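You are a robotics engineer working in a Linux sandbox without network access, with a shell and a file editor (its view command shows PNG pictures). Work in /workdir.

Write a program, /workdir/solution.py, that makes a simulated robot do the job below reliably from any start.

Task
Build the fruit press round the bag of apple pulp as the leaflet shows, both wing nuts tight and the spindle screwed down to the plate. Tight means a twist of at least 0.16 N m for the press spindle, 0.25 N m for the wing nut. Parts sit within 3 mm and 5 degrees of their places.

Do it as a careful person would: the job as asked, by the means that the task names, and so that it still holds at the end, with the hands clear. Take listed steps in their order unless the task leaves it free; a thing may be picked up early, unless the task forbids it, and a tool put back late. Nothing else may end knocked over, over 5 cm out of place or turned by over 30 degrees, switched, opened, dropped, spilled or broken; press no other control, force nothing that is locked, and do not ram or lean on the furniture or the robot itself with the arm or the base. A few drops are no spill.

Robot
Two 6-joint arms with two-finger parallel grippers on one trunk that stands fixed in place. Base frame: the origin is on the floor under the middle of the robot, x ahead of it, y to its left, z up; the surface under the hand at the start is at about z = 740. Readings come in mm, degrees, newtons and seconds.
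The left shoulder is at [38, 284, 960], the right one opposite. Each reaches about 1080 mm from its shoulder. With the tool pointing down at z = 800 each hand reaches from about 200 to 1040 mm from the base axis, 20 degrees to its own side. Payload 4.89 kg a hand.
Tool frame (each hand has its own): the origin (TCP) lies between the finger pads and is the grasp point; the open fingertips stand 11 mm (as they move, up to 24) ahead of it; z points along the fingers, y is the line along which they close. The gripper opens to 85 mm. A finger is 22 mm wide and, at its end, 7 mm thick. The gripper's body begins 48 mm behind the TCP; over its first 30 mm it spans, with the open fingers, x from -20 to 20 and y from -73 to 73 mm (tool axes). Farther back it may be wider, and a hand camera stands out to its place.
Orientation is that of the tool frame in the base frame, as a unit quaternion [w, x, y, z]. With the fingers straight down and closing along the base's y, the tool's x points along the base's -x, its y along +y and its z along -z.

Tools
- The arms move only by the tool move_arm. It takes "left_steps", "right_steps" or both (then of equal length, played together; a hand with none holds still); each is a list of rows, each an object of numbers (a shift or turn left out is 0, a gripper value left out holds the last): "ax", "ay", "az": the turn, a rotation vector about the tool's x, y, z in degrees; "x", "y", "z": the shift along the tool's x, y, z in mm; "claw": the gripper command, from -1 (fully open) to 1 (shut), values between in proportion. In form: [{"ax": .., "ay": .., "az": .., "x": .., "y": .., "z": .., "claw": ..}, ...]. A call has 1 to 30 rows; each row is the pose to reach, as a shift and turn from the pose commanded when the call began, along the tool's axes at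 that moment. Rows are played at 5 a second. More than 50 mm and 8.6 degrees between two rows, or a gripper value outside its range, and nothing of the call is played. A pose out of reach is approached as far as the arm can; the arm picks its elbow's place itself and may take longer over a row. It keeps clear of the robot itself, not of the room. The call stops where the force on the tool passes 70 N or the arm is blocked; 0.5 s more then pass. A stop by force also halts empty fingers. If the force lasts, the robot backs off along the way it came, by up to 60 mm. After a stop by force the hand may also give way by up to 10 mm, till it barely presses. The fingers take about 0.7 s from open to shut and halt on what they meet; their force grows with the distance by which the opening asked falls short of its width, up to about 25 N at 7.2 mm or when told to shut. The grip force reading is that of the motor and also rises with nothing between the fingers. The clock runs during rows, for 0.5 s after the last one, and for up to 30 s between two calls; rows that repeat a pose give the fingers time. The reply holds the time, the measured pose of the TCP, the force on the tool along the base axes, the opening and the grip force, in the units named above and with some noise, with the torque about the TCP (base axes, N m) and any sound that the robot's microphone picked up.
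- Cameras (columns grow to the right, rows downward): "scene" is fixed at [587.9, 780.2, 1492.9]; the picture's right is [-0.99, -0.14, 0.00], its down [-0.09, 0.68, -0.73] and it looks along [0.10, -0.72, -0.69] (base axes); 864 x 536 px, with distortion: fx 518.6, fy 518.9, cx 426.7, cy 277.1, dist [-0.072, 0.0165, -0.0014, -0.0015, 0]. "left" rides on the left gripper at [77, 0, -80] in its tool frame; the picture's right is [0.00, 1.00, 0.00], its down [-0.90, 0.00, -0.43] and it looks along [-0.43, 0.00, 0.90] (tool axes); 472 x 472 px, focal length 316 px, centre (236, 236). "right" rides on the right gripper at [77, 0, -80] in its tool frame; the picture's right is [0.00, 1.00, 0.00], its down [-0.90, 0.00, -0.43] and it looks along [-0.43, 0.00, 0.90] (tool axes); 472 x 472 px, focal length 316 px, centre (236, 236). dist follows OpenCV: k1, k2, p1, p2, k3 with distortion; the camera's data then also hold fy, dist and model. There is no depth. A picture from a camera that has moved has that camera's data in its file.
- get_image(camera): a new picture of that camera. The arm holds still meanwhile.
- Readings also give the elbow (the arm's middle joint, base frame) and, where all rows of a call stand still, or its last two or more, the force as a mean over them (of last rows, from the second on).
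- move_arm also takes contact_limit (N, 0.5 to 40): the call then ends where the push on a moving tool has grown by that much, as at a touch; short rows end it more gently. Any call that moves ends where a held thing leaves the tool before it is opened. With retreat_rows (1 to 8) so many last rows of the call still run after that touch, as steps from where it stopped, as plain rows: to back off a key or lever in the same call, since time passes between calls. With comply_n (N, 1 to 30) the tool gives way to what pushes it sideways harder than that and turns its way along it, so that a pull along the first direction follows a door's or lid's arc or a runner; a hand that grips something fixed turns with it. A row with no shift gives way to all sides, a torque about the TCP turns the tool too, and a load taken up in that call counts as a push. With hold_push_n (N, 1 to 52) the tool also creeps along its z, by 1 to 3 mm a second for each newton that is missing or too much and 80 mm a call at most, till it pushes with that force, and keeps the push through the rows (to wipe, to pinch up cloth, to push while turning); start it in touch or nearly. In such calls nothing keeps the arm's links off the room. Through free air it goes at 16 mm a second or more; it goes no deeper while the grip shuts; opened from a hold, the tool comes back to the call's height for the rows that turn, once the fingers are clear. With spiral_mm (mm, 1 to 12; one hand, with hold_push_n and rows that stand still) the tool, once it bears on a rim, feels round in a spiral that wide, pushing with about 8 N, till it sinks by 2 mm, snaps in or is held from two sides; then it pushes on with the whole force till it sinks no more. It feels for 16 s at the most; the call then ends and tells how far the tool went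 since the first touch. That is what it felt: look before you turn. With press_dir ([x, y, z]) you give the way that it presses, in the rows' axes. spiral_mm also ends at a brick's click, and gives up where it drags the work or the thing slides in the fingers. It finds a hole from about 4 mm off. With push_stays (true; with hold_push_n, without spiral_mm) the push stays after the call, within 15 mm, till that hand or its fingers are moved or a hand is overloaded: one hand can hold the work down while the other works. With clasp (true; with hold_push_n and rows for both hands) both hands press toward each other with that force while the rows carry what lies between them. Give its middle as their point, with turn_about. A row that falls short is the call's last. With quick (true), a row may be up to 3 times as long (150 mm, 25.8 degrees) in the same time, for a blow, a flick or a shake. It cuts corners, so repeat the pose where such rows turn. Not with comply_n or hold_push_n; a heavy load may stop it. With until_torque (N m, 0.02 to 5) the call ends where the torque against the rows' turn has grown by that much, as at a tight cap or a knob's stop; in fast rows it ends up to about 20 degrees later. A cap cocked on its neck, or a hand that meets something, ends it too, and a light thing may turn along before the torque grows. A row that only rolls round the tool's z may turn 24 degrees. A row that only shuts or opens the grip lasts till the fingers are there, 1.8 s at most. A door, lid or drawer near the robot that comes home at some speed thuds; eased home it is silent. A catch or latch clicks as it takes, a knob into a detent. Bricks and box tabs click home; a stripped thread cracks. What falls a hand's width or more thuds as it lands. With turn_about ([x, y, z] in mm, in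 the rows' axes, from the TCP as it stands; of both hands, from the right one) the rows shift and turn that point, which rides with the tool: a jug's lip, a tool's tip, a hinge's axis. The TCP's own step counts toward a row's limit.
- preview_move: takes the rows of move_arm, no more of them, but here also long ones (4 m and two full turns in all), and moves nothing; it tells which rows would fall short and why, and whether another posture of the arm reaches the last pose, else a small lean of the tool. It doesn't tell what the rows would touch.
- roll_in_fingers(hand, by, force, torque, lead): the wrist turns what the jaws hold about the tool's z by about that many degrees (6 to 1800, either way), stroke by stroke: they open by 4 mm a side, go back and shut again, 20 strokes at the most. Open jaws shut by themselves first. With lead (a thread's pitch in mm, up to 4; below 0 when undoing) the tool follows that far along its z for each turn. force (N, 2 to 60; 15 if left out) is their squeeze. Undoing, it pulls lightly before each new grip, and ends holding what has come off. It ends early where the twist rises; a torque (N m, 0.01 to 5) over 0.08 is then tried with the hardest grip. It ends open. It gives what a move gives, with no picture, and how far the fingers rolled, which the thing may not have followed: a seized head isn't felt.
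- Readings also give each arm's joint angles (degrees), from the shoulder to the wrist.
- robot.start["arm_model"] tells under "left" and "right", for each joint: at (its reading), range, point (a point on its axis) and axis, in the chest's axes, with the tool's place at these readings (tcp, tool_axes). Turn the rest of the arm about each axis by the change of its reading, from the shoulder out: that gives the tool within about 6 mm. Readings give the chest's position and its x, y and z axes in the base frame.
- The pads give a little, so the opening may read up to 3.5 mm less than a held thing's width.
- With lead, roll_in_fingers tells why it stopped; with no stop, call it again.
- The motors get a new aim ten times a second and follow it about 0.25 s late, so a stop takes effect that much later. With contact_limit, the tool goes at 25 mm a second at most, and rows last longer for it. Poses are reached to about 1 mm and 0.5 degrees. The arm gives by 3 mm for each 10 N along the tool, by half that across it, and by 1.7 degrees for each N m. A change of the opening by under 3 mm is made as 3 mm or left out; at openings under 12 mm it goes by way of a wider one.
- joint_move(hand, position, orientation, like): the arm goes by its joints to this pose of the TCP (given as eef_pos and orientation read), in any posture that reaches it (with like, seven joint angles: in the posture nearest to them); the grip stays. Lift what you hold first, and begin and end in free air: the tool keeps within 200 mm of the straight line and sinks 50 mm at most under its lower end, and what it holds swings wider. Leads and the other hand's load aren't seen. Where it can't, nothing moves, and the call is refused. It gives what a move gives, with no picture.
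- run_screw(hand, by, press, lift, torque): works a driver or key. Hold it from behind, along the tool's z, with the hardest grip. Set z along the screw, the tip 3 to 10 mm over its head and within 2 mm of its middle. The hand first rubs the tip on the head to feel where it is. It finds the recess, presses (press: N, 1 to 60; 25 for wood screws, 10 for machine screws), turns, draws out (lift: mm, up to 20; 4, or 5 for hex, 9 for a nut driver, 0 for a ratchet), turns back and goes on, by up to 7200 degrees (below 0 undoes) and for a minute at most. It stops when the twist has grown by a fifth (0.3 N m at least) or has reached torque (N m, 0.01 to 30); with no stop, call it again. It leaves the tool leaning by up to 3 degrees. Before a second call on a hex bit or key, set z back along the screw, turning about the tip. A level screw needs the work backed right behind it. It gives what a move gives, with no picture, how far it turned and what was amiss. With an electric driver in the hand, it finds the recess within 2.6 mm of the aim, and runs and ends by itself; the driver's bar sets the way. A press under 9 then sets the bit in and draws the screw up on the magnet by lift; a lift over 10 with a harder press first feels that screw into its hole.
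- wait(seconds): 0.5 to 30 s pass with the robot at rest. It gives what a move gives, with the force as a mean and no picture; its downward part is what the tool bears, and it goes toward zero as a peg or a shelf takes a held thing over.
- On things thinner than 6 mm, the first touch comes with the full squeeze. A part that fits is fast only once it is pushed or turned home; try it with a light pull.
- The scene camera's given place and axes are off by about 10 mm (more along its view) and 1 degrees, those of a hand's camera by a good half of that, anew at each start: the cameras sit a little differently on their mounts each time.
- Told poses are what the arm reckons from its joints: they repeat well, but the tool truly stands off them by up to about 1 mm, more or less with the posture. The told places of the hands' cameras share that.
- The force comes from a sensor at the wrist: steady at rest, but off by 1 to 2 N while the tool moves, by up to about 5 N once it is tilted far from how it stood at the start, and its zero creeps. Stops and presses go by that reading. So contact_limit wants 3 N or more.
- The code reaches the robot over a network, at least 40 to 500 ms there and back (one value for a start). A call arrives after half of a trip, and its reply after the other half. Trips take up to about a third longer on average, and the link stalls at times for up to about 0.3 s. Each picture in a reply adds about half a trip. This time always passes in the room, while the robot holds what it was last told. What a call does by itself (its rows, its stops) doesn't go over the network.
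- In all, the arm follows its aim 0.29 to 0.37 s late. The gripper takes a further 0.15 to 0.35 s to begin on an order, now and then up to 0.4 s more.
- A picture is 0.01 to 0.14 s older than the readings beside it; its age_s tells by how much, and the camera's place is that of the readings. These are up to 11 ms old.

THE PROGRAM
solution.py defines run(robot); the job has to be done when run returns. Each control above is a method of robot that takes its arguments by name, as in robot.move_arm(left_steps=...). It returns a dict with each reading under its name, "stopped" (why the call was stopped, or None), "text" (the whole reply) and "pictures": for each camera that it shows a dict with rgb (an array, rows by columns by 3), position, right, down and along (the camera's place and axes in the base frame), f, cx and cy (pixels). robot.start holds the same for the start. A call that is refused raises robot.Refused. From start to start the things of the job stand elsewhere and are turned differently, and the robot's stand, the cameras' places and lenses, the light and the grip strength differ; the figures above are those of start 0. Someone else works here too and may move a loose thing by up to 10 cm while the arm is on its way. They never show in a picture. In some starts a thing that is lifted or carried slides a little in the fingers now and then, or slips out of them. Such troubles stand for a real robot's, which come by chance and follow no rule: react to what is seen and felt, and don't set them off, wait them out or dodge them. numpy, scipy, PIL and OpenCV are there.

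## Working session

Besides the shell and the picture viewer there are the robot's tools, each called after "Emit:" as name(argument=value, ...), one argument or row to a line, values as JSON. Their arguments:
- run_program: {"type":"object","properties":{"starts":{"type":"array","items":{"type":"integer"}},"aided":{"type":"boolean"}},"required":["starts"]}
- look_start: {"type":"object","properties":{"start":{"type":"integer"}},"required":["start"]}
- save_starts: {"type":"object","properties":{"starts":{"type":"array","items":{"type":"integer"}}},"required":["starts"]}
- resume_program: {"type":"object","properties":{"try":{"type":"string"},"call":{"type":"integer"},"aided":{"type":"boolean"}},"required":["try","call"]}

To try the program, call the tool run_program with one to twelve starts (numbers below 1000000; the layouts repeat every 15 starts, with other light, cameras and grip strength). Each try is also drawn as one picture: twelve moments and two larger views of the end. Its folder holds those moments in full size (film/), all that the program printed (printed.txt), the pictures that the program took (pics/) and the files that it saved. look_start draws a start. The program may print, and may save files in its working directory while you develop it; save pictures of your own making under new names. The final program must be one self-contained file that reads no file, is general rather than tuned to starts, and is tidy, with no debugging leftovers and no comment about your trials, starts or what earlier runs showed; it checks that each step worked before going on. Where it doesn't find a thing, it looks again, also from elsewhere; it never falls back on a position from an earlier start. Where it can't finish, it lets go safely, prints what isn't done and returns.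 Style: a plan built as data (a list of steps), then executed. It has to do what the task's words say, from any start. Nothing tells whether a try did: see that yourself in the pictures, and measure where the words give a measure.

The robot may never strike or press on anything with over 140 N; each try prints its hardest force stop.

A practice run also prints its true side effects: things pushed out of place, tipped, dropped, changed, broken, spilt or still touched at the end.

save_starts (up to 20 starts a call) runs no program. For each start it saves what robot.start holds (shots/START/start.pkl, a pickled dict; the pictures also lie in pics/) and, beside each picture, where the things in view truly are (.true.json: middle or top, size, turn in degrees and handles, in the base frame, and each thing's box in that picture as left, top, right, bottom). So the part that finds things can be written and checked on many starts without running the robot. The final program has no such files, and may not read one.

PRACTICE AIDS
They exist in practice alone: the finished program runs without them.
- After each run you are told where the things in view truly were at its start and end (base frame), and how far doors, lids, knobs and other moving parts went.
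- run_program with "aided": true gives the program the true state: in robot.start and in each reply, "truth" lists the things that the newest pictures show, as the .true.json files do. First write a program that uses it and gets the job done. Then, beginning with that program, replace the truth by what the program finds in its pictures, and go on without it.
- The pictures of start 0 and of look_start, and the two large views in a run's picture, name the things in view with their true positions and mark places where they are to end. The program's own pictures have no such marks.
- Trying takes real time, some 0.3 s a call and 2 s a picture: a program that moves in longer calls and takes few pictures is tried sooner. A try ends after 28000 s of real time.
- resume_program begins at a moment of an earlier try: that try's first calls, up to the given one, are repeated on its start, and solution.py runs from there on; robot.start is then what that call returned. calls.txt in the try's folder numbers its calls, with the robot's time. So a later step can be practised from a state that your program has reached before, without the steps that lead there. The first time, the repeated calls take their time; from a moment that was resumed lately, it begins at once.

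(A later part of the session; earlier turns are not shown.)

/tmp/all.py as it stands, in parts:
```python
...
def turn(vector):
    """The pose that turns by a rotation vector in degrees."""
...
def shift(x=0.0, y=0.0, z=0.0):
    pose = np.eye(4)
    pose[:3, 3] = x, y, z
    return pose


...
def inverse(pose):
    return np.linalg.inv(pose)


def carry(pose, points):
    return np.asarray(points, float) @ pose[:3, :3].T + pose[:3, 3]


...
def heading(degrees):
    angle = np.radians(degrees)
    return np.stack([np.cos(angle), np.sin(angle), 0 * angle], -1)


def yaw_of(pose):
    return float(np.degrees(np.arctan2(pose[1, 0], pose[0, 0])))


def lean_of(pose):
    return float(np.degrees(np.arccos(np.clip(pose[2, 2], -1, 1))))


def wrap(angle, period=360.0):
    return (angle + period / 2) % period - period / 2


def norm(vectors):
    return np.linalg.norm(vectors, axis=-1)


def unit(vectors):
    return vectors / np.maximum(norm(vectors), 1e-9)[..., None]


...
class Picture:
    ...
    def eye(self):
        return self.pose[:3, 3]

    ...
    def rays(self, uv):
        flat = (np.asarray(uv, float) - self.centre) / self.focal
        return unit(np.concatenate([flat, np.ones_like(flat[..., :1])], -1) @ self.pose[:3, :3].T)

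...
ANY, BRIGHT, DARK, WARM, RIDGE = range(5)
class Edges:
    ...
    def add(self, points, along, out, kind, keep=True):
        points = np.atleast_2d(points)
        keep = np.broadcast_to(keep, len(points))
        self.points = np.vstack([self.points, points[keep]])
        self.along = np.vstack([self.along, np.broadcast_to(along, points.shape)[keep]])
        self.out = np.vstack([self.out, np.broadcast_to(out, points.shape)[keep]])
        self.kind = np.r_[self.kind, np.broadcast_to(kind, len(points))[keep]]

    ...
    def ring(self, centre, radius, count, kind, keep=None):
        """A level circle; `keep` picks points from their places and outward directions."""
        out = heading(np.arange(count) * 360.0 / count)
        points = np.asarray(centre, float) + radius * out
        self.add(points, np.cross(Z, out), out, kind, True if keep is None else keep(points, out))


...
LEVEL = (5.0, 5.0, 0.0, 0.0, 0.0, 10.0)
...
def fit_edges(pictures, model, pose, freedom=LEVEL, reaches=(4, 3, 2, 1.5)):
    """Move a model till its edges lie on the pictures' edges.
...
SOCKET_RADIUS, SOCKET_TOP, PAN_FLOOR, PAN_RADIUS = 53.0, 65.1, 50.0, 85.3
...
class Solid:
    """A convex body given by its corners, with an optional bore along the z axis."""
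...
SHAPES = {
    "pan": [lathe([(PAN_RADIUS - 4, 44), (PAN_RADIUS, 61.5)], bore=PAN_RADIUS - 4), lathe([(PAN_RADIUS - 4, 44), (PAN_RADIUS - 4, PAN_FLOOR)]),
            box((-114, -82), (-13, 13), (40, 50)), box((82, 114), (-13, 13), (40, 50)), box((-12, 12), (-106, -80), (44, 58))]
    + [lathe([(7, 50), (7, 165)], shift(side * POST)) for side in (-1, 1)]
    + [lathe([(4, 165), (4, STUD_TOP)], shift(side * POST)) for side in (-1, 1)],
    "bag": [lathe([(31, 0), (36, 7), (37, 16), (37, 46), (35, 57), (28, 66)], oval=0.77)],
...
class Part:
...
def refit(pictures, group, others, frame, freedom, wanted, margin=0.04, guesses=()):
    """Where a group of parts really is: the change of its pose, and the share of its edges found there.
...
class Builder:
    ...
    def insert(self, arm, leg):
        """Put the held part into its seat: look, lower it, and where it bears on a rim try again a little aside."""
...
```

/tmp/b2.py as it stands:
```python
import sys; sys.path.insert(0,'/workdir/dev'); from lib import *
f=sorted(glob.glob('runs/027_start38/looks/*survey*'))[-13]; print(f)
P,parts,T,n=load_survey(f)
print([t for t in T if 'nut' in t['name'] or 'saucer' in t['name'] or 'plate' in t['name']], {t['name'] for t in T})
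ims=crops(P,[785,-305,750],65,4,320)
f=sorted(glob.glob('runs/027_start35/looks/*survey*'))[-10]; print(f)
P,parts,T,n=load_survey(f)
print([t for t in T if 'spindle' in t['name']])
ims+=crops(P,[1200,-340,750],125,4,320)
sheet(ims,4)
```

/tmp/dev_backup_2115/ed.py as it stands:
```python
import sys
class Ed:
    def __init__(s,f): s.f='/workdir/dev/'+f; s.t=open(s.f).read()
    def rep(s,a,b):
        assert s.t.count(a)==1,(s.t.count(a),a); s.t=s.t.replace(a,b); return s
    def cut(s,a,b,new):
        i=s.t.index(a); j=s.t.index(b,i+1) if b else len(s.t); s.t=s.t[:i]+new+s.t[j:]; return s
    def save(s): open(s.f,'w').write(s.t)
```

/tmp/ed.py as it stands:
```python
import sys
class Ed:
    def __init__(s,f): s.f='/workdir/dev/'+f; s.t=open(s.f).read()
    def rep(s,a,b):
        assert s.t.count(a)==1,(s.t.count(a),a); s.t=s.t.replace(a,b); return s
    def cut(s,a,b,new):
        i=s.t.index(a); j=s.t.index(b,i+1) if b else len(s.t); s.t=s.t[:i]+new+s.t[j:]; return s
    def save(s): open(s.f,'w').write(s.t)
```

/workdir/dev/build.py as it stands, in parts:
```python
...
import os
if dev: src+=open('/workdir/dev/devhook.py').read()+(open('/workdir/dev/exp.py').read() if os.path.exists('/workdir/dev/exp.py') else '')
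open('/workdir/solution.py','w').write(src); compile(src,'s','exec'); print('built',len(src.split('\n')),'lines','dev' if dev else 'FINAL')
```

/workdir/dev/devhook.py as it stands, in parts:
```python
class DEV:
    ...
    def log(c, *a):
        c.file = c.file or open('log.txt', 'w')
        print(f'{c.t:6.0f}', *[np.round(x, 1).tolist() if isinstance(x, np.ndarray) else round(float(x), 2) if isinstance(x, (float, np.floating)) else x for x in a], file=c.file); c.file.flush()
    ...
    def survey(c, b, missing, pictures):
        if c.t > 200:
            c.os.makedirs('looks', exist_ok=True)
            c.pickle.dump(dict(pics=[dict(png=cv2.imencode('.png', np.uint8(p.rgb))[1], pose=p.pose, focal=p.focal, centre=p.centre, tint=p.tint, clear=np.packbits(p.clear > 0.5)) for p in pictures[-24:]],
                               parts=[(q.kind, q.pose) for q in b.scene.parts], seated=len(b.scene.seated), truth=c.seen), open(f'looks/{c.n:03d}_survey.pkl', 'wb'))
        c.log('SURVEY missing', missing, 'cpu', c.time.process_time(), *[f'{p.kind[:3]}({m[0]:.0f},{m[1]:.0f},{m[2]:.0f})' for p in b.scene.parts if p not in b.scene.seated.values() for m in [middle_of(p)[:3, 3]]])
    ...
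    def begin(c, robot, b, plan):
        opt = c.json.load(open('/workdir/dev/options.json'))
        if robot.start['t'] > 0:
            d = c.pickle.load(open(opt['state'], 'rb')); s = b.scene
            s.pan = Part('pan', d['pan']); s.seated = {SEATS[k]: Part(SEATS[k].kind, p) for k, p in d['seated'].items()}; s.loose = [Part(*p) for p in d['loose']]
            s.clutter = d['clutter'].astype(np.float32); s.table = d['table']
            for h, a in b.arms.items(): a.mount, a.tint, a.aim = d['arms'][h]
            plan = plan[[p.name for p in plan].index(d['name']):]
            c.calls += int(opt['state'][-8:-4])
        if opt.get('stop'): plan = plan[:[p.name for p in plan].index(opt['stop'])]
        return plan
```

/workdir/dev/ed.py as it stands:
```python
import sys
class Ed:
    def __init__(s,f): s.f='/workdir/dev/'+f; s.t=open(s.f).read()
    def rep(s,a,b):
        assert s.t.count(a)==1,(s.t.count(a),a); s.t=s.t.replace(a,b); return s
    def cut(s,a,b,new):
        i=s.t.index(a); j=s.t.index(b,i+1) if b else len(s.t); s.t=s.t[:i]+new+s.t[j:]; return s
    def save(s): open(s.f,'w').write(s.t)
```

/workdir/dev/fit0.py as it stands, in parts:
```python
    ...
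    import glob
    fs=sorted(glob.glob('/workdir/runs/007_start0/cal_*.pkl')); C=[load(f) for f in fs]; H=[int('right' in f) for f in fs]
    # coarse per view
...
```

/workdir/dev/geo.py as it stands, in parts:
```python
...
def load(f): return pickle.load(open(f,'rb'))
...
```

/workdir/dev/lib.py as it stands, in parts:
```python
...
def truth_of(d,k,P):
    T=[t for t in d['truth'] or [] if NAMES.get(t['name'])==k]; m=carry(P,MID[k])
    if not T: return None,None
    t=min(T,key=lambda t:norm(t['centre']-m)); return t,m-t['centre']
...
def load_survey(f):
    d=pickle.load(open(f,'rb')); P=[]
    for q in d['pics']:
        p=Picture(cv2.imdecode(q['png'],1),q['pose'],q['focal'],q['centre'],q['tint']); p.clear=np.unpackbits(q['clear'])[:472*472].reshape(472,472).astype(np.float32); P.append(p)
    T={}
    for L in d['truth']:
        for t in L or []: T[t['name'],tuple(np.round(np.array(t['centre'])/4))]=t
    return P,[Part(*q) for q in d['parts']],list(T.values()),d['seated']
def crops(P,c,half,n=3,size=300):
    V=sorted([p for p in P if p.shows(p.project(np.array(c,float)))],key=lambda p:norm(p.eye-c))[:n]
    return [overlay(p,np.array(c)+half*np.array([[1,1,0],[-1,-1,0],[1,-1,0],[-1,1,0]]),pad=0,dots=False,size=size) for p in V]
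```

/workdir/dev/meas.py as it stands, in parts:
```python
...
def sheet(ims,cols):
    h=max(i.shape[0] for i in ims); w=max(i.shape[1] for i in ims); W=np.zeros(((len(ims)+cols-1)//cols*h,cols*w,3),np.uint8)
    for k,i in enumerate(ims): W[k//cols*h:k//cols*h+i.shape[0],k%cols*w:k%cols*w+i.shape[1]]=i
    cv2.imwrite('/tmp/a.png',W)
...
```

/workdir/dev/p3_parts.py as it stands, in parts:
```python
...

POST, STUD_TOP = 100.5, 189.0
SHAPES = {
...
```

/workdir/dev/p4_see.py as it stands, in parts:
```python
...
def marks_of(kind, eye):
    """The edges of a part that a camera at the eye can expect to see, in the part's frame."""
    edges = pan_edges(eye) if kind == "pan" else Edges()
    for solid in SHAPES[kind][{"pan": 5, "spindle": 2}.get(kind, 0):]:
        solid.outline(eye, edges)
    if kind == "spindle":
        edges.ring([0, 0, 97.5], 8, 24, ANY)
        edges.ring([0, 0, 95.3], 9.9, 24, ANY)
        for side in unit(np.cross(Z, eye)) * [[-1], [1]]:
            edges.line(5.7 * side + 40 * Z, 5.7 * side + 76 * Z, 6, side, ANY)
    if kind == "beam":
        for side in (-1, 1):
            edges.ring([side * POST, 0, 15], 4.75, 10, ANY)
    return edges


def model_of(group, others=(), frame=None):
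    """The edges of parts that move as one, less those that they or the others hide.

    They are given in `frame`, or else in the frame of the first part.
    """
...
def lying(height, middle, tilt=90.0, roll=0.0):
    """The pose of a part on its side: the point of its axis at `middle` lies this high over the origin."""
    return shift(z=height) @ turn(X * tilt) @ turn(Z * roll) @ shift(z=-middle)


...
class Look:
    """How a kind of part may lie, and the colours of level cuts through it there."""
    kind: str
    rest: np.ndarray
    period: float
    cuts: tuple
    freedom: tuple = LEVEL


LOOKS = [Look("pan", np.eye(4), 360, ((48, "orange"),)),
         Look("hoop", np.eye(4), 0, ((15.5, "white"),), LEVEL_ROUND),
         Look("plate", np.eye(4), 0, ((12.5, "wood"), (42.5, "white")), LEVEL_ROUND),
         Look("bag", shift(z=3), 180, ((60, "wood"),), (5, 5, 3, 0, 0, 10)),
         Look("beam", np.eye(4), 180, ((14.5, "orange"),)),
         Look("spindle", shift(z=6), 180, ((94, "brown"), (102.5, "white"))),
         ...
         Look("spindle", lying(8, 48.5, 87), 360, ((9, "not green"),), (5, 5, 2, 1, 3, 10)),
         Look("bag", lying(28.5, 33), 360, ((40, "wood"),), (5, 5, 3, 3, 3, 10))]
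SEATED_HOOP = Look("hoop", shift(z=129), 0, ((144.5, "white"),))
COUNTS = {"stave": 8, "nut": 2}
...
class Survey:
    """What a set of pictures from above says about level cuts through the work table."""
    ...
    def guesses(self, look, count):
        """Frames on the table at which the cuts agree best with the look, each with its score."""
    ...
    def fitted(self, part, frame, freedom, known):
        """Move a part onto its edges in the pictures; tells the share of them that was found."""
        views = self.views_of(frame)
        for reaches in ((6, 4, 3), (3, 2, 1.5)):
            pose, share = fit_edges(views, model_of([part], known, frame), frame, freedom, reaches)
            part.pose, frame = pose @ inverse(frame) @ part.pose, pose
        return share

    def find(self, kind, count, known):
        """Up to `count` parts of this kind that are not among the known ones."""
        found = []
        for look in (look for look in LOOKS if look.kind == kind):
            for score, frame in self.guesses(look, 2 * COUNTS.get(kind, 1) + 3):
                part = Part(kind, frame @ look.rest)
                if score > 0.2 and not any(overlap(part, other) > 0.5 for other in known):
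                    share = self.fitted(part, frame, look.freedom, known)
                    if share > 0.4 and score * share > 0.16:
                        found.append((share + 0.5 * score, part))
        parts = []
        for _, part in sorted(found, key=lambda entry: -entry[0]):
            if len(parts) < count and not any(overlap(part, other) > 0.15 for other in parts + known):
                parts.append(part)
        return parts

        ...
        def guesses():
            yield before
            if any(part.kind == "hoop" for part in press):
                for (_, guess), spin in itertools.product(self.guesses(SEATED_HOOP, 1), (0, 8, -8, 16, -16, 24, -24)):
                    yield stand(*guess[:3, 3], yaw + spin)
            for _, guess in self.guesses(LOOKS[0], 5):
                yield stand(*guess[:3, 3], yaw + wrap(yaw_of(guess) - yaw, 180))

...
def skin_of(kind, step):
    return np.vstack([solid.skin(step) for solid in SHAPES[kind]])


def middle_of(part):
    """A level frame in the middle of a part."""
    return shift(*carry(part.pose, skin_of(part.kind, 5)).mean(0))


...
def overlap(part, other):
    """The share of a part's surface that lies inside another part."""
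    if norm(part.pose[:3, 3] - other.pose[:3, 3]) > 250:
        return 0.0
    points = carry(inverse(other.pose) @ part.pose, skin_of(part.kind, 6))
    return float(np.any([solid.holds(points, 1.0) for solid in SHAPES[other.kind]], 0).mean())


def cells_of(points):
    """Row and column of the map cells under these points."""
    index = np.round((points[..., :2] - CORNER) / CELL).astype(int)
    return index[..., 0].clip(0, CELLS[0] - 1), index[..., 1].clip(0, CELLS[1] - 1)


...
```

View /tmp/a.png

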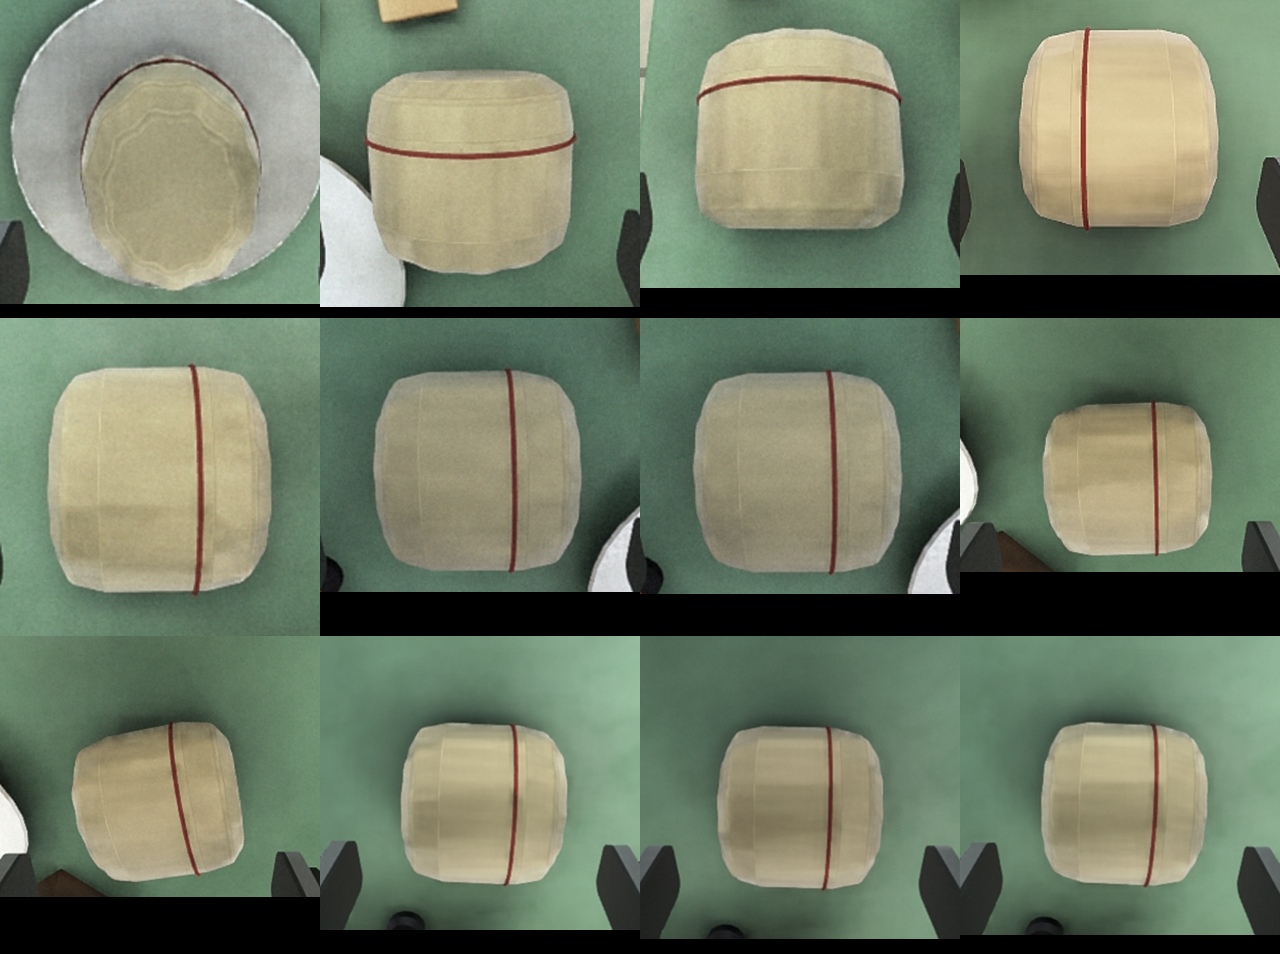

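```bash
cd /workdir && sed -i "s/027_start35\/looks\/\*survey\*'))\[-10\]/027_start35\/looks\/*survey*'))[-1]/" /tmp/b2.py && python /tmp/b2.py | tail -1 | cut -c1-330; cat dev/p2_edges.py | head -120
```

```text
[{'name': 'pressing plate', 'centre': [715.0, 20.0, 878.0], 'size': [82.0, 82.0, 44.0], 'yaw': -34.0, 'tilt': 0, 'foot_top_z': [856.0, 899.0]}, {'name': 'wing nut', 'centre': [785.0, -299.0, 755.0], 'size': [39.0, 18.0, 20.0], 'yaw': -92.0, 'tilt': 0, 'foot_top_z': [745.0, 765.0]}, {'name': 'wing nut', 'centre': [720.0, -80.0, 9


# ---------------------------------------------------------------- pictures and edge fitting

CAMERA_MOUNT = shift(77, 0, -80) @ turn(-Y * 25.5) @ turn(Z * 90)


def sample(image, uv):
    """Bilinear values of an image at pixel positions (the first pixel's middle is 0.5, 0.5)."""
    uv = np.clip(np.nan_to_num(np.asarray(uv, np.float32)), -50, 4000) - 0.5
    flat = uv.reshape(-1, 2)
    rows = -(-len(flat) // 512)
    grid = np.zeros((max(rows, 1) * 512, 2), np.float32)
    grid[:len(flat)] = flat
    values = cv2.remap(image, grid.reshape(-1, 512, 2), None, cv2.INTER_LINEAR, borderMode=cv2.BORDER_REPLICATE)
    return values.reshape(-1, *image.shape[2:])[:len(flat)].reshape(uv.shape[:-1] + image.shape[2:])


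class Picture:
    """One hand camera picture with the camera's pose."""

    def __init__(self, rgb, pose, focal, centre, tint=None):
        self.rgb = np.asarray(rgb, np.float32)
        self.grey = self.rgb.mean(2)
        self.pose, self.focal, self.centre, self.tint = pose, focal, np.asarray(centre, float), tint
        self.clear = np.ones(self.grey.shape, np.float32)

    @property
    def eye(self):
        return self.pose[:3, 3]

    def project(self, points):
        local = (np.asarray(points, float) - self.eye) @ self.pose[:3, :3]
        return self.centre + self.focal * local[..., :2] / np.maximum(local[..., 2:], 1e-3)

    def rays(self, uv):
        flat = (np.asarray(uv, float) - self.centre) / self.focal
        return unit(np.concatenate([flat, np.ones_like(flat[..., :1])], -1) @ self.pose[:3, :3].T)

    def shows(self, uv):
        """Which pixel positions lie in the picture and off the gripper."""
        inside = ((uv > 3) & (uv < np.array(self.grey.shape[::-1]) - 3)).all(-1)
        return inside & (sample(self.clear, uv) > 0.5)


ANY, BRIGHT, DARK, WARM, RIDGE = range(5)


class Edges:
    """Sample points on a model's edges: place, direction, the way out, and what the inner side looks like."""

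    def __init__(self):
        self.points, self.along, self.out = np.zeros((3, 0, 3))
        self.kind = np.zeros(0, int)

    def add(self, points, along, out, kind, keep=True):
        points = np.atleast_2d(points)
        keep = np.broadcast_to(keep, len(points))
        self.points = np.vstack([self.points, points[keep]])
        self.along = np.vstack([self.along, np.broadcast_to(along, points.shape)[keep]])
        self.out = np.vstack([self.out, np.broadcast_to(out, points.shape)[keep]])
        self.kind = np.r_[self.kind, np.broadcast_to(kind, len(points))[keep]]

    def line(self, a, b, count, out, kind):
        self.add(np.linspace(a, b, count), unit(np.subtract(b, a, dtype=float)), out, kind)

    def ring(self, centre, radius, count, kind, keep=None):
        """A level circle; `keep` picks points from their places and outward directions."""
        out = heading(np.arange(count) * 360.0 / count)
        points = np.asarray(centre, float) + radius * out
        self.add(points, np.cross(Z, out), out, kind, True if keep is None else keep(points, out))


def match_edges(picture, edges, pose, reach):
    """For each model point the nearest fitting picture edge: its pixel, the normal, and whether one was found."""
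    points = carry(pose, edges.points)
    uv = picture.project(points)
    along = unit(picture.project(points + 0.1 * edges.along @ pose[:3, :3].T) - uv)
    normal = np.stack([-along[:, 1], along[:, 0]], 1)
    outward = ((picture.project(points + 0.1 * edges.out @ pose[:3, :3].T) - uv) * normal).sum(1)
    normal *= np.where(outward < 0, -1, 1)[:, None]
    steps = np.arange(-reach - 3.5, reach + 3.51, 0.25)
    across = uv[:, None] + normal[:, None] * steps[:, None]
    profile = np.mean([sample(picture.rgb, across + along[:, None] * k) for k in (-1, 0, 1)], 0)
    slope = ndimage.gaussian_filter1d(profile, 3, axis=1, order=1) * 4
    crest = ndimage.gaussian_filter1d(profile[..., :2].mean(2), 4, axis=1, order=2) * -16
    answers = [norm(slope) / np.sqrt(3), -slope.mean(2), slope.mean(2), slope[..., 1] - slope[..., 0], crest]
    answer = np.choose(edges.kind[:, None], answers)
    peak = np.zeros(answer.shape, bool)
    peak[:, 1:-1] = (answer[:, 1:-1] >= answer[:, :-2]) & (answer[:, 1:-1] > answer[:, 2:]) & (answer[:, 1:-1] > 2.5)
    merit = np.where(peak & (abs(steps) <= reach), np.sqrt(abs(answer)) * np.exp(-0.5 * (steps / reach) ** 2), 0)
    best, row = np.clip(merit.argmax(1), 1, len(steps) - 2), np.arange(len(uv))
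    before, at, after = answer[row, best - 1], answer[row, best], answer[row, best + 1]
    offset = steps[best] + 0.25 * np.clip(0.5 * (before - after) / np.minimum(before - 2 * at + after, -1e-6), -1, 1)
    shown = picture.shows(uv) & picture.shows(uv + 2 * normal) & picture.shows(uv - 2 * normal)
    return uv + normal * offset[:, None], normal, shown & (merit.max(1) > 0), shown


LEVEL = (5.0, 5.0, 0.0, 0.0, 0.0, 10.0)
LEVEL_ROUND = (5.0, 5.0, 0.0, 0.0, 0.0, 0.0)


def nudge(pose, change):
    return pose @ shift(*change[:3]) @ turn(change[3:])


def fit_edges(pictures, model, pose, freedom=LEVEL, reaches=(4, 3, 2, 1.5)):
    """Move a model till its edges lie on the pictures' edges.

    `model` gives the edges for an eye in the model's frame; `freedom` is how far each of the six
    coordinates may be expected to be off. Returns the pose and the share of the edges that was found.
    """
    freedom = np.array(freedom, float)
    free = np.flatnonzero(freedom)
    change = np.zeros(6)
    share = 0.0
    for reach in reaches:
        here = nudge(pose, change)
        found, shown = [], 0
        for picture in pictures:Traceback (most recent call last):
  File "/tmp/b2.py", line 6, in <module>
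    f=sorted(glob.glob('runs/027_start35/looks/*survey*'))[-1]; print(f)
      ~~~~~~~~~~~~~~~~~~~~~~~~~~~~~~~~~~~~~~~~~~~~~~~~~~~~^^^^
IndexError: list index out of range
```

View /tmp/a.png

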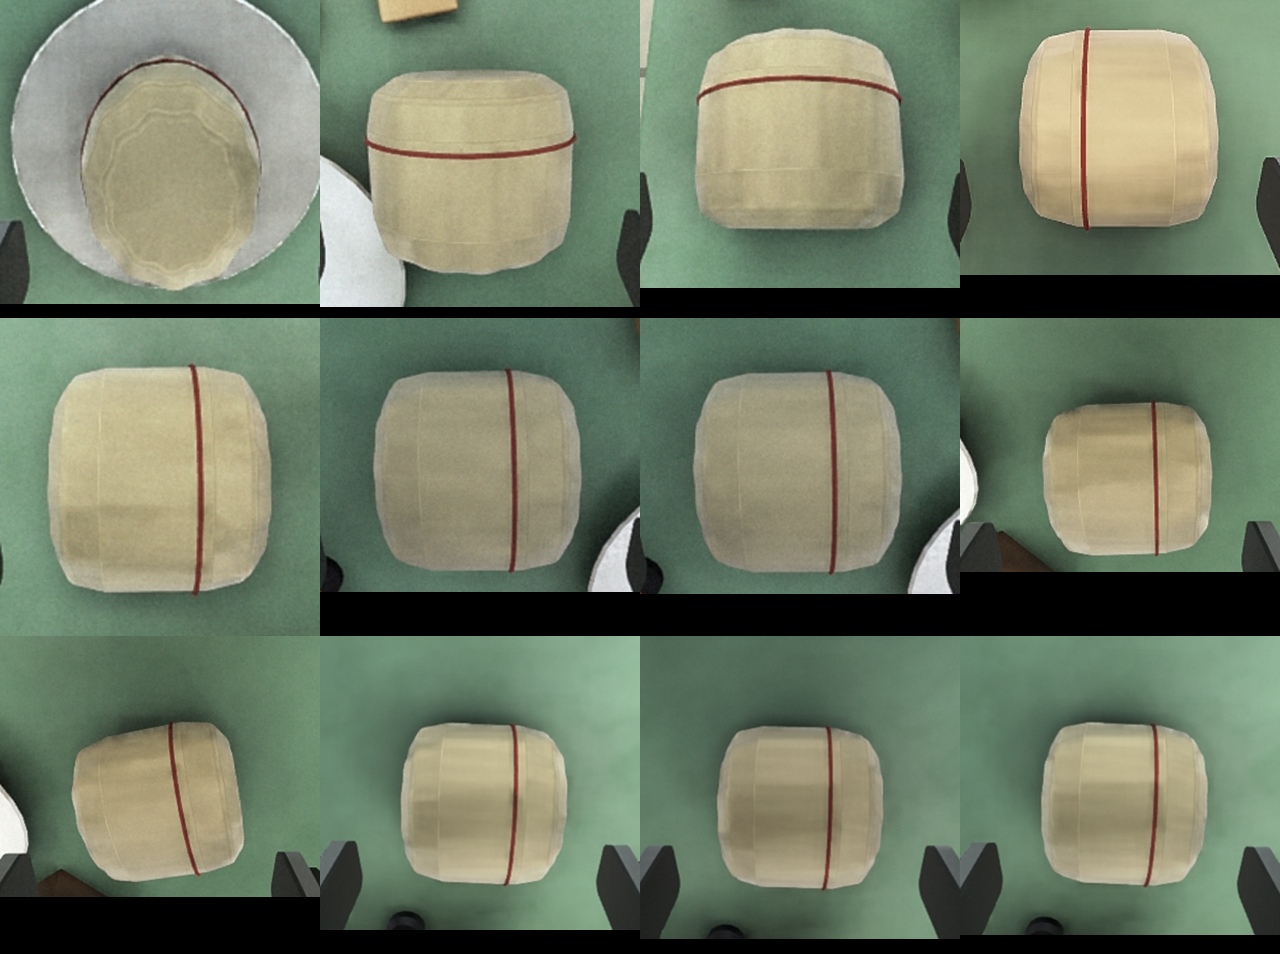

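```bash
cd /workdir && for d in runs/027_*; do echo $d $(ls $d/looks 2>/dev/null | wc -l) $(ls $d/looks/*survey* 2>/dev/null | wc -l) $(du -sm $d | cut -f1); done; du -sm /workdir; df -h /workdir | tail -1; cat > /tmp/b2.py <<'E'
import sys; sys.path.insert(0,'/workdir/dev'); from lib import *
f=sorted(glob.glob('runs/027_start38/looks/*survey*'))[-13]; print(f)
P,parts,T,n=load_survey(f)
ims=crops(P,[785,-305,750],65,4,320)
sheet(ims,4,'/tmp/b.png')
E
python /tmp/b2.py
```

```text
runs/027_start28 67 0 50
runs/027_start29 12 0 18
runs/027_start30 107 0 71
runs/027_start31 117 2 83
runs/027_start32 9 0 17
runs/027_start33 106 0 67
runs/027_start34 112 1 75
runs/027_start35 104 0 73
runs/027_start36 12 0 16
runs/027_start37 22 6 59
runs/027_start38 124 19 199
runs/027_start39 111 0 71
4265	/workdir
/dev/vda        252G  5.6G   76G   7% /
runs/027_start38/looks/322_survey.pkl
```

View /tmp/b.png

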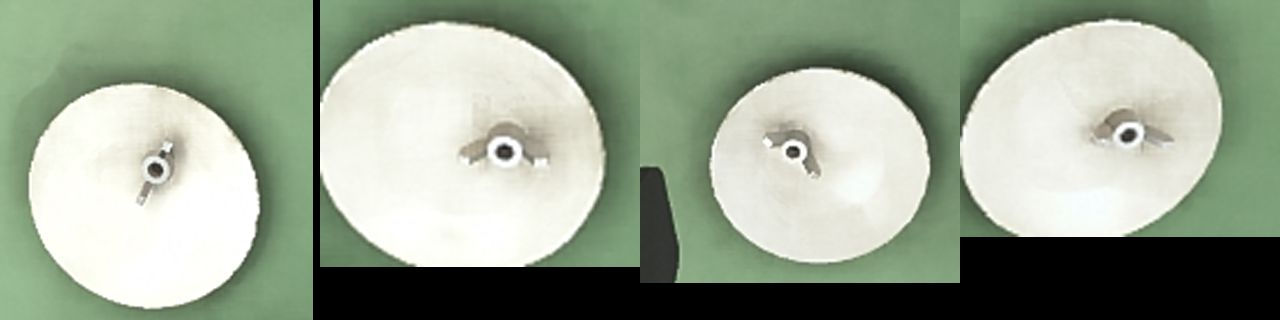

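```bash
cd /workdir && sed -n 120,175p dev/p2_edges.py; ls -la runs/027_start37/looks/*survey* runs/027_start34/looks/*survey* runs/027_start31/looks/*survey*
```

```text
        for picture in pictures:
            edges = model(carry(inverse(here), picture.eye))
            if len(edges.points):
                uv, normal, hit, seen = match_edges(picture, edges, here, reach)
                found.append((picture, edges.points[hit], uv[hit], normal[hit]))
                shown += seen.sum()
        if sum(len(entry[1]) for entry in found) < 8:
            return here, 0.0

        def misses(values):
            moved = nudge(pose, values)
            return np.concatenate([((p.project(carry(moved, points)) - uv) * normal).sum(1) for p, points, uv, normal in found])

        for _ in range(4):
            miss = misses(change)
            slopes = np.stack([(misses(change + 0.01 * np.eye(6)[k]) - miss) / 0.01 for k in free], 1)
            weight = 1 / (1 + (miss / (0.25 * reach)) ** 2)
            stiffness = slopes.T @ (slopes * weight[:, None]) + np.diag(1 / freedom[free] ** 2)
            change[free] -= np.linalg.solve(stiffness, slopes.T @ (miss * weight) + change[free] / freedom[free] ** 2)
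        share = float((abs(misses(change)) < 0.8).sum() / max(shown, 1))
    return nudge(pose, change), share


def fits_better(picture, edges, pose, rival):
    """By how much a pose fits a picture better than its rival, judged by those edges alone that tell the two apart."""
    shares = []
    for one, other in ((pose, rival), (rival, pose)):
        uv, normal, hit, shown = match_edges(picture, edges, one, 1.5)
        here, there = picture.project(carry(one, edges.points)), picture.project(carry(other, edges.points))
        telling = shown & (abs(((there - here) * normal).sum(1)) > 2.5)
        shares.append((telling & hit & (abs(((uv - here) * normal).sum(1)) < 1)).sum() / (telling.sum() + 4))
    return shares[0] - shares[1]


def pad_edges(_eye):
    """The edges of the two open finger pads in the tool frame."""
    edges = Edges()
    for side in (-1, 1):
        face = side * 42.6
        edges.line([-11, face, -24.2], [-11, face, 4], 24, -side * Y, DARK)
        edges.line([-5, face, 11], [7, face, 11], 8, Z, DARK)
        edges.line([11, face + side * 1.37, -24.2], [11, face + side * 1.37, 6], 20, side * Y, DARK)
        edges.line([11, face + side * 6.52, -24.2], [11, face + side * 6.52, -8], 12, -side * Y, DARK)
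        edges.line([-11, face + side * 0.4, -26.24], [-11, face + side * 1.2, -26.24], 2, -Z, DARK)
    return edges


def find_mount(shots):
    """The camera's true pose on the tool, from where the open pads stand in its pictures."""
    picture = Picture(np.median([shot["rgb"] for shot in shots], 0), CAMERA_MOUNT, shots[0]["f"], (shots[0]["cx"], shots[0]["cy"]))
    span = 36
    grey = np.pad(cv2.GaussianBlur(np.minimum(picture.grey, 110), (0, 0), 1.2), 2 * span, mode="edge")
    edges = pad_edges(None)
    guesses = []
    for depth, roll in itertools.product(range(-16, 17, 2), (-1.2, 0, 1.2)):
        picture.pose = nudge(CAMERA_MOUNT, [0, 0, depth, 0, 0, roll])
-rw-r--r-- 1 agent agent 7212162 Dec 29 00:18 runs/027_start31/looks/193_survey.pkl
-rw-r--r-- 1 agent agent 7109048 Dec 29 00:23 runs/027_start31/looks/227_survey.pkl
-rw-r--r-- 1 agent agent 7179589 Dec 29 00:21 runs/027_start34/looks/175_survey.pkl
-rw-r--r-- 1 agent agent 7041131 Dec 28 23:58 runs/027_start37/looks/055_survey.pkl
-rw-r--r-- 1 agent agent 7018870 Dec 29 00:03 runs/027_start37/looks/083_survey.pkl
-rw-r--r-- 1 agent agent 6991339 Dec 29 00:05 runs/027_start37/looks/108_survey.pkl
-rw-r--r-- 1 agent agent 7023387 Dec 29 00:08 runs/027_start37/looks/133_survey.pkl
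-rw-r--r-- 1 agent agent 7014014 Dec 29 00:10 runs/027_start37/looks/158_survey.pkl
-rw-r--r-- 1 agent agent 7017253 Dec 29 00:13 runs/027_start37/looks/183_survey.pkl
```

```bash
cd /workdir && cat > /tmp/b3.py <<'E'
import sys; sys.path.insert(0,'/workdir/dev'); from lib import *
for f in ['027_start29/looks/052_part.pkl','027_start29/looks/081_part.pkl','027_start29/looks/106_part.pkl','027_start32/looks/052_part.pkl','027_start37/looks/134_part.pkl','027_start36/looks/050_part.pkl']:
    d=load('runs/'+f); p=d['pic']; parts=[Part(*q) for q in d['parts']]; g=parts[d['group'][0]]
    t,e=truth_of(d,'bag',g.pose); c=np.array(t['centre'])
    L=np.log(p.rgb+4); red=(L[...,0]-L[...,1]-p.tint[0]>0.8)
    v,u=np.nonzero(red); r=p.rays(np.c_[u,v]+0.5); q=p.eye+r*((797-p.eye[2])/r[:,2:3]); loc=(q-c)@turn(Z*t['yaw'])[:3,:3]
    k=(abs(loc[:,0])<6)&(abs(loc[:,1])<30); print(f,k.sum(),np.percentile(loc[k,1],[5,50,95]))
E
python /tmp/b3.py; cat dev/p6_arm.py | sed -n 1,140p
```

```text
027_start29/looks/052_part.pkl 68 [-11.27 -10.77 -10.33]
027_start29/looks/081_part.pkl 81 [-11.43 -10.95 -10.48]
027_start29/looks/106_part.pkl 59 [-11.13 -10.73 -10.32]
027_start32/looks/052_part.pkl 67 [-11.84 -11.45 -11.09]
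027_start37/looks/134_part.pkl 60 [-11.34 -10.95 -10.57]
027_start36/looks/050_part.pkl 36 [-11.54 -11.34 -11.12]


# ---------------------------------------------------------------- the arms

class Arm:
    """One arm with its gripper and camera, commanded by poses in the base frame."""

    def __init__(self, robot, hand):
        self.robot, self.hand = robot, hand
        self.mount = self.tint = None
        self.part = self.held = self.grasp = self.origin = None
        self.read(robot.start)
        self.aim = self.pose

    def read(self, reply):
        w, *xyz = reply[f"{self.hand}_orientation"]
        self.pose = shift(*reply[f"{self.hand}_eef_pos"])
        self.pose[:3, :3] = Rotation.from_quat([*xyz, w]).as_matrix()
        self.force = np.array(reply.get(f"{self.hand}_mean force", reply[f"{self.hand}_force"]), float)
        self.twist = reply[f"{self.hand}_wrist_torque"][2]
        self.opening = reply[f"{self.hand}_opening"]
        self.stopped = reply.get("stopped")
        DEV.reply(self, reply)  #dev

    def send(self, rows, end, **options):
        """Play rows that end at this pose; tells whether they ran to their end."""
        self.read(self.robot.move_arm(**{f"{self.hand}_steps": rows}, **options))
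        self.aim = self.pose if self.stopped or "hold_push_n" in options else end
        if self.part:
            self.part.pose = self.pose @ self.held
            if self.opening < self.grasp.width - 5.5:
                kind, self.part = self.part.kind, None
                raise Trouble(f"the {kind} has left the fingers")
        return not self.stopped

    def play(self, poses, opening=None, **options):
        while poses:
            count = sum(1 for _ in itertools.takewhile(lambda pose: gap(self.aim, pose)[1] < 170, poses[:30]))
            changes = [inverse(self.aim) @ pose for pose in poses[:count]]
            rows = [dict(zip(("x", "y", "z", "ax", "ay", "az"), np.r_[change[:3, 3], rotvec(change)].round(3).tolist())) for change in changes]
            if opening is not None:
                rows[0]["claw"] = claw(opening)
            if not self.send(rows, poses[count - 1], **options):
                return False
            poses = poses[count:]
        return True

    def line(self, goal, step=15, **options):
        return self.play(between(self.aim, goal, step, 5) + [goal], **options)

    def move(self, poses, opening=None):
        """Go through free air."""
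        distance, angle = gap(self.aim, self.pose)
        if distance > 1.5 or angle > 1:
            self.aim = self.pose
        rows = between(self.aim, poses[0], 25) + [row for a, b in zip(poses, poses[1:] + poses[-1:]) for row in between(a, b, 48, 8.4)]
        arrived = self.play(rows, opening)
        distance, angle = gap(self.pose, poses[-1])
        if not arrived or distance > 8 or angle > 4:
            DEV.log("   MOVE FAILED", arrived, distance, angle, self.stopped, self.pose[:3, 3], poses[-1][:3, 3], self.force, self.opening)  #dev
            raise Trouble(f"the {self.hand} arm did not get where it was sent")

    def place(self, goal):
        """Go the short way through free air to a pose, and correct what the joints say is left."""
        self.move(between(self.aim, goal, 12, 4))
        for _ in range(2):
            distance, angle = gap(self.pose, goal)
            if distance > 1.1 or angle > 0.6:
                self.aim = self.pose
                self.play([goal, goal])

    def grip(self, opening):
        self.send([{"claw": claw(opening)}], self.aim)

    def roll(self, angle, sink=0.0, step=20.0, **options):
        """Turn about the fingers' axis, clockwise as seen from the wrist, and follow along it."""
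        if abs(self.rolled + angle) > MAX_ROLL:
            raise Trouble(f"the {self.hand} wrist cannot roll so far")
        shares = np.linspace(0, 1, int(np.clip(np.ceil(abs(angle) / step), 1, 30)) + 1)[1:].tolist()
        rows = [{"az": angle * share, "z": sink * share} for share in shares]
        return self.send(rows, self.aim @ shift(z=sink) @ turn(Z * angle), **options)

    def rest(self):
        self.read(self.robot.wait(seconds=0.5))

    def steady_twist(self, count=4):
        """The twist about the vertical, as a mean of several readings."""
        readings = []
        for _ in range(count):
            self.rest()
            readings.append(self.twist)
        return float(np.mean(readings))

    @property
    def rolled(self):
        """How far the wrist stands clockwise of its middle."""
        return float(solve_arm(self.hand, self.aim)[0][5] * ROLL_SENSE[self.hand])

    def points(self, opening=None):
        opening = self.opening if opening is None else opening
        return tool_points(opening, self.part.kind, self.held) if self.part else tool_points(opening)

    def snap(self):
        shot = self.robot.get_image(camera=self.hand)["pictures"][self.hand]
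        shot = DEV.snap(self)  #dev:replace
        return shot

    def develop(self, shot):
        """A picture with the camera's true pose, the fingers masked out."""
        told = shift(*shot["position"])
        told[:3, :3] = Rotation.from_matrix(np.stack([shot["right"], shot["down"], shot["along"]], 1)).as_matrix()
        picture = Picture(shot["rgb"], told @ inverse(CAMERA_MOUNT) @ self.mount, shot["f"], (shot["cx"], shot["cy"]), self.tint)
        mask_gripper(picture, self.mount, self.opening)
        return picture

    def picture(self):
        return self.develop(self.snap())


def claw(opening):
    return float(np.clip(1 - 2 * opening / 85, -1, 1))


def mirrored(hand, pose):
    return MIRROR[hand] @ pose @ MIRROR[hand]


def parking(hand):
    return mirrored(hand, shift(520, 560, 1080) @ pointing())


def survey_poses(hand, number):
    """Tool poses from which one hand sees its half of the table; each round has others."""
    poses = []
    aside, spin, height = [(0, 0, 1060), (-100, -50, 1045), (-50, -110, 1050)][number]
    for radius, yaw, tilt, sides in ((0, 0, 5, (690, 470, 250, 30)), (790, 75, 0, (60, 260, 480, 700)), (885, 150, 12, (700, 480, 260, 60))):
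        for y in np.clip(np.add(sides, aside), 0, None):
            x = ARM_FOOT[0] + np.sqrt(radius ** 2 - (y - ARM_FOOT[1]) ** 2) if radius else 660 + aside / 2
            swing = np.degrees(np.arctan2(y - ARM_FOOT[1], x - ARM_FOOT[0])) if radius else 0
            poses.append(mirrored(hand, shift(x, y, height) @ turn(Z * swing) @ turn(-Y * tilt) @ pointing(yaw + spin)))
```

```bash
cd /workdir/dev && cp -r /workdir/dev /tmp/dev_backup_0300 && cat > /tmp/e.py <<'E'
from ed import Ed
e=Ed('p4_see.py')
e.rep('''    if kind == "beam":
        for side in (-1, 1):
            edges.ring([side * POST, 0, 15], 4.75, 10, ANY)
''','''    if kind == "beam":
        for side in (-1, 1):
            edges.ring([side * POST, 0, 15], 4.75, 10, ANY)
    if kind == "bag":
        round_about, oval = heading(np.arange(0, 360, 8)), np.array([37.3, 28.8, 1])
        cord = round_about * oval + BAG_CORD * Z
        facing = (unit(round_about / oval) * unit(eye - cord)).sum(1) > 0.35
        for side in (-Z, Z):
            edges.add(cord + 0.8 * side, unit(np.cross(Z, round_about) * oval), side, WARM, facing)
''')
e.rep('''    freedom: tuple = LEVEL

''','''    freedom: tuple = LEVEL
    spins: tuple = (0,)     # turns that the cuts do not tell apart

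''')
e.rep('Look("bag", lying(28.5, 33), 360, ((40, "wood"),), (5, 5, 3, 3, 3, 10))]','Look("bag", lying(28.5, 33), 180, ((40, "wood"),), (5, 5, 1, 1, 1, 20), range(0, 360, 45))]')
e.rep('''            for score, frame in self.guesses(look, 2 * COUNTS.get(kind, 1) + 3):
                part = Part(kind, frame @ look.rest)
                if score > 0.2 and not any(overlap(part, other) > 0.5 for other in known):
                    share = self.fitted(part, frame, look.freedom, known)
''','''            for (score, frame), spin in itertools.product(self.guesses(look, 2 * COUNTS.get(kind, 1) + 3), look.spins):
                part = Part(kind, frame @ turn(Z * spin) @ look.rest)
                if score > 0.2 and not any(overlap(part, other) > 0.5 or other.kind == "pan" and rises_through(part, other) for other in known):
                    share = self.fitted(part, frame, look.freedom, known)
''')
e.rep('''def cells_of(points):''','''def rises_through(part, pan):
    """Whether a part on the table would reach up through the floor of the pan."""
    points = carry(inverse(pan.pose) @ part.pose, skin_of(part.kind, 6))
    return bool(((norm(points[:, :2]) < PAN_RADIUS - 15) & (points[:, 2] > PAN_FLOOR)).any())


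def cells_of(points):''')
e.save()
Ed('p3_parts.py').rep('POST, STUD_TOP = 100.5, 189.0','POST, STUD_TOP, BAG_CORD = 100.5, 189.0, 44.0').save()
Ed('devhook.py').rep("png=cv2.imencode('.png', np.uint8(p.rgb))[1]","png=cv2.imencode('.jpg', np.uint8(p.rgb), [cv2.IMWRITE_JPEG_QUALITY, 97, cv2.IMWRITE_JPEG_SAMPLING_FACTOR, cv2.IMWRITE_JPEG_SAMPLING_FACTOR_444])[1]").rep("        opt = c.json.load(open('/workdir/dev/options.json'))\n","        opt = c.json.load(open('/workdir/dev/options.json')) if robot.start['t'] > 0 else {}\n").save()
E
python /tmp/e.py 2>&1 || PYTHONPATH=. python /tmp/e.py; cat > /tmp/b4.py <<'E'
import sys; sys.path.insert(0,'/workdir/dev'); from lib import *
for f in sorted(glob.glob('/workdir/runs/027_start37/looks/*survey*'))[:4]+sorted(glob.glob('/workdir/runs/027_start38/looks/*survey*'))[:2]:
    P,parts,T,n=load_survey(f); s=Survey(P); known=[p for p in parts if p.kind in('pan','hoop','plate')]
    t=[t for t in T if 'bag' in t['name']]
    if not t: continue
    t=t[0]; t0=time.time()
    look=LOOKS[-1]; 
    sc,fr=s.guesses(look,1)[0]; sh=[]
    for sp in look.spins:
        p=Part('bag',fr@turn(Z*sp)@look.rest); sh.append((round(s.fitted(p,fr,look.freedom,known),2),int(wrap(yaw_of(p.pose)-t['yaw'],360))))
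    b=s.find('bag',1,known)
    print(f[-30:],t['centre'],t['yaw'],t['tilt'],round(sc,2),sh,[(carry(p.pose,33*Z)-t['centre'],round(wrap(yaw_of(p.pose)-t['yaw'],360)),round(lean_of(p.pose))) for p in b],round(time.time()-t0,1))
for f in ['027_start29/looks/052_part.pkl','027_start29/looks/054_part.pkl','027_start29/looks/081_part.pkl','027_start32/looks/052_part.pkl','027_start37/looks/134_part.pkl','027_start36/looks/050_part.pkl','027_start29/looks/027_part.pkl']:
    d=load('/workdir/runs/'+f); parts=[Part(*q) for q in d['parts']]; g=parts[d['group'][0]]; t,e=truth_of(d,'bag',g.pose)
    g.pose=shift(*t['centre'])@shift(2,-2)@turn(Z*(t['yaw']+3))@turn(X*t['tilt'])@shift(z=-33)
    ch,share=refit([d['pic']],[g],parts,middle_of(g),(4,4,.7,.3,.3,6),.6); print(f,share,carry(ch@g.pose,33*Z)-t['centre'],wrap(yaw_of(ch@g.pose)-t['yaw'],360))
E
python /tmp/b4.py
```

```text
7_start37/looks/055_survey.pkl [874.0, -11.0, 769.0] -41.0 90 0.67 [(0.45, -179), (0.18, -135), (0.37, -87), (0.2, -45), (0.59, 0), (0.19, 50), (0.33, 89), (0.21, 133)] [(array([ 0.76,  0.22, -1.05]), 1, 91)] 16.1
7_start37/looks/083_survey.pkl [874.0, -11.0, 769.0] -41.0 90 0.71 [(0.44, -179), (0.2, -136), (0.32, -88), (0.21, -47), (0.56, 0), (0.22, 50), (0.38, 90), (0.21, 130)] [(array([ 0.98,  0.03, -1.15]), 0, 91)] 15.5
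7_start37/looks/108_survey.pkl [874.0, -11.0, 769.0] -41.0 90 0.7 [(0.46, -179), (0.18, -135), (0.33, -88), (0.15, -50), (0.58, 0), (0.2, 50), (0.37, 90), (0.22, 131)] [(array([ 0.88,  0.16, -0.96]), 0, 91)] 15.6
7_start37/looks/133_survey.pkl [874.0, -11.0, 769.0] -41.0 90 0.71 [(0.45, -179), (0.21, -135), (0.35, -89), (0.21, -50), (0.58, 0), (0.21, 44), (0.4, 90), (0.19, 133)] [(array([ 0.82,  0.14, -1.08]), 0, 90)] 16.0
7_start38/looks/083_survey.pkl [773.0, -164.0, 769.0] 110.0 90 0.7 [(0.51, 0), (0.27, 52), (0.32, 92), (0.27, 147), (0.61, -179), (0.28, -127), (0.32, -87), (0.27, -38)] [(array([-1.41, -1.05, -0.55]), -180, 87)] 11.4
7_start38/looks/111_survey.pkl [856.0, 450.0, 769.0] 0.0 90 0.62 [(0.52, -179), (0.22, -145), (0.34, -87), (0.25, -50), (0.44, 0), (0.21, 42), (0.31, 92), (0.24, 138)] [(array([-0.55,  0.43,  0.05]), -180, 89)] 15.1
027_start29/looks/052_part.pkl 0.6190476190476191 [ 0.45 -0.72 -0.93] -0.5508541267690532
027_start29/looks/054_part.pkl 0.6044776119402985 [-0.3  -0.49 -0.94] -0.049000177512482423
027_start29/looks/081_part.pkl 0.5491803278688525 [-0.41 -0.04 -1.06] -0.20540182555578212
027_start32/looks/052_part.pkl 0.475 [-1.64 -0.45 -0.91] -0.4690291056419085
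027_start37/looks/134_part.pkl 0.5166666666666667 [ 0.49 -0.43 -0.56] 0.015007859803517931
027_start36/looks/050_part.pkl 0.6166666666666667 [ 2.74 -1.27 -1.  ] 0.2352700751422674
027_start29/looks/027_part.pkl 0.6888888888888889 [-0.26 -0.39  0.35] -0.5570806133602275
```

```bash
cd /workdir/dev && python - <<'E'
from ed import Ed
Ed('p4_see.py').rep('(5, 5, 1, 1, 1, 20), range(0, 360, 45))]','(5, 5, 1, 1, 1, 20), (0, 90, 180, 270))]').save()
E
cat > /tmp/b5.py <<'E'
import sys; sys.path.insert(0,'/workdir/dev'); from lib import *
D=[]
for f in ['027_start29/looks/052_part.pkl','027_start29/looks/054_part.pkl','027_start29/looks/081_part.pkl','027_start29/looks/106_part.pkl','027_start32/looks/052_part.pkl','027_start37/looks/134_part.pkl','027_start36/looks/050_part.pkl','027_start29/looks/027_part.pkl','027_start32/looks/027_part.pkl']+[sorted(g[14:] for g in glob.glob(f'/workdir/runs/027_start{s}/looks/*part.pkl'))[0] for s in (33,36)]:
    d=load('/workdir/runs/'+f); parts=[Part(*q) for q in d['parts']]; g=parts[d['group'][0]]; t,e=truth_of(d,'bag',g.pose)
    if g.kind!='bag': continue
    g.pose=shift(*t['centre'])@turn(Z*(t['yaw']))@turn(X*t['tilt'])@shift(z=-33); D.append((d['pic'],g))
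def shape(v,sides):
    prof=[(v[0],0),(v[1],v[2]),(v[9],v[3]),(v[9],v[4]),(v[5],v[6]),(v[7],66)]
    rings=[heading(np.arange(sides)*360/sides)*[r,r*v[8],0]+h*Z for r,h in prof]; return [Solid(np.vstack(rings))]
def score(v,sides):
    SHAPES['bag']=shape(v,sides); return np.array([fit_edges([p],model_of([g],(),middle_of(g)),middle_of(g),(2,2,.7,.3,.3,3),(4,2,1.5))[1] for p,g in D])
v=np.array([31,36,7,16,46,35,57,28,.77,37.])
for s in (48,24,16,12): print(s,score(v,s))
for sides in (48,12):
  v=np.array([31,36,7,16,46,35,57,28,.77,37.]); best=score(v,sides).mean()
  for step in (2,1,1,.5):
    for k in range(10):
        for sg in (1,-1):
            w=v.copy(); w[k]+=sg*step*[1,.5,1.5,3,3,.5,1.5,1,.01,.3][k]; s=score(w,sides).mean()
            if s>best+.003: best,v=s,w; break
    print(sides,best,v,flush=True)
  print(score(v,sides))
E
python /tmp/b5.py
```

```text
48 [0.62 0.6  0.54 0.52 0.47 0.52 0.55 0.7  0.62 0.81 0.6 ]
24 [0.63 0.6  0.54 0.58 0.51 0.48 0.53 0.57 0.56 0.66 0.67]
16 [0.64 0.59 0.55 0.58 0.5  0.45 0.53 0.58 0.51 0.59 0.66]
12 [0.62 0.61 0.51 0.54 0.5  0.48 0.53 0.45 0.63 0.66 0.55]
48 0.6935785827480166 [29.   35.    7.   16.   52.   35.   57.   26.    0.77 37.  ]
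48 0.7296837318410102 [29.   35.    7.   16.   49.   35.   58.5  25.    0.77 37.  ]
48 0.7380014383387667 [28.   34.5   7.   16.   49.   35.   58.5  25.    0.77 37.  ]
48 0.7534549488958194 [27.5  34.5   6.25 17.5  49.   35.   58.5  25.    0.77 37.  ]
[0.79 0.79 0.7  0.76 0.65 0.69 0.75 0.77 0.75 0.8  0.83]
12 0.6759837358726886 [29.   35.    7.   16.   52.   36.   57.   26.    0.77 37.  ]
12 0.7071211799429015 [28.   35.    5.5  16.   55.   36.   57.   25.    0.77 37.  ]
12 0.7434247316085472 [27.   35.    5.5  16.   55.   36.   57.   25.    0.77 37.3 ]
12 0.7608638567836722 [26.5  35.    5.5  16.   55.   36.   57.75 25.    0.77 37.3 ]
[0.77 0.8  0.85 0.85 0.8  0.78 0.84 0.71 0.71 0.64 0.61]
```

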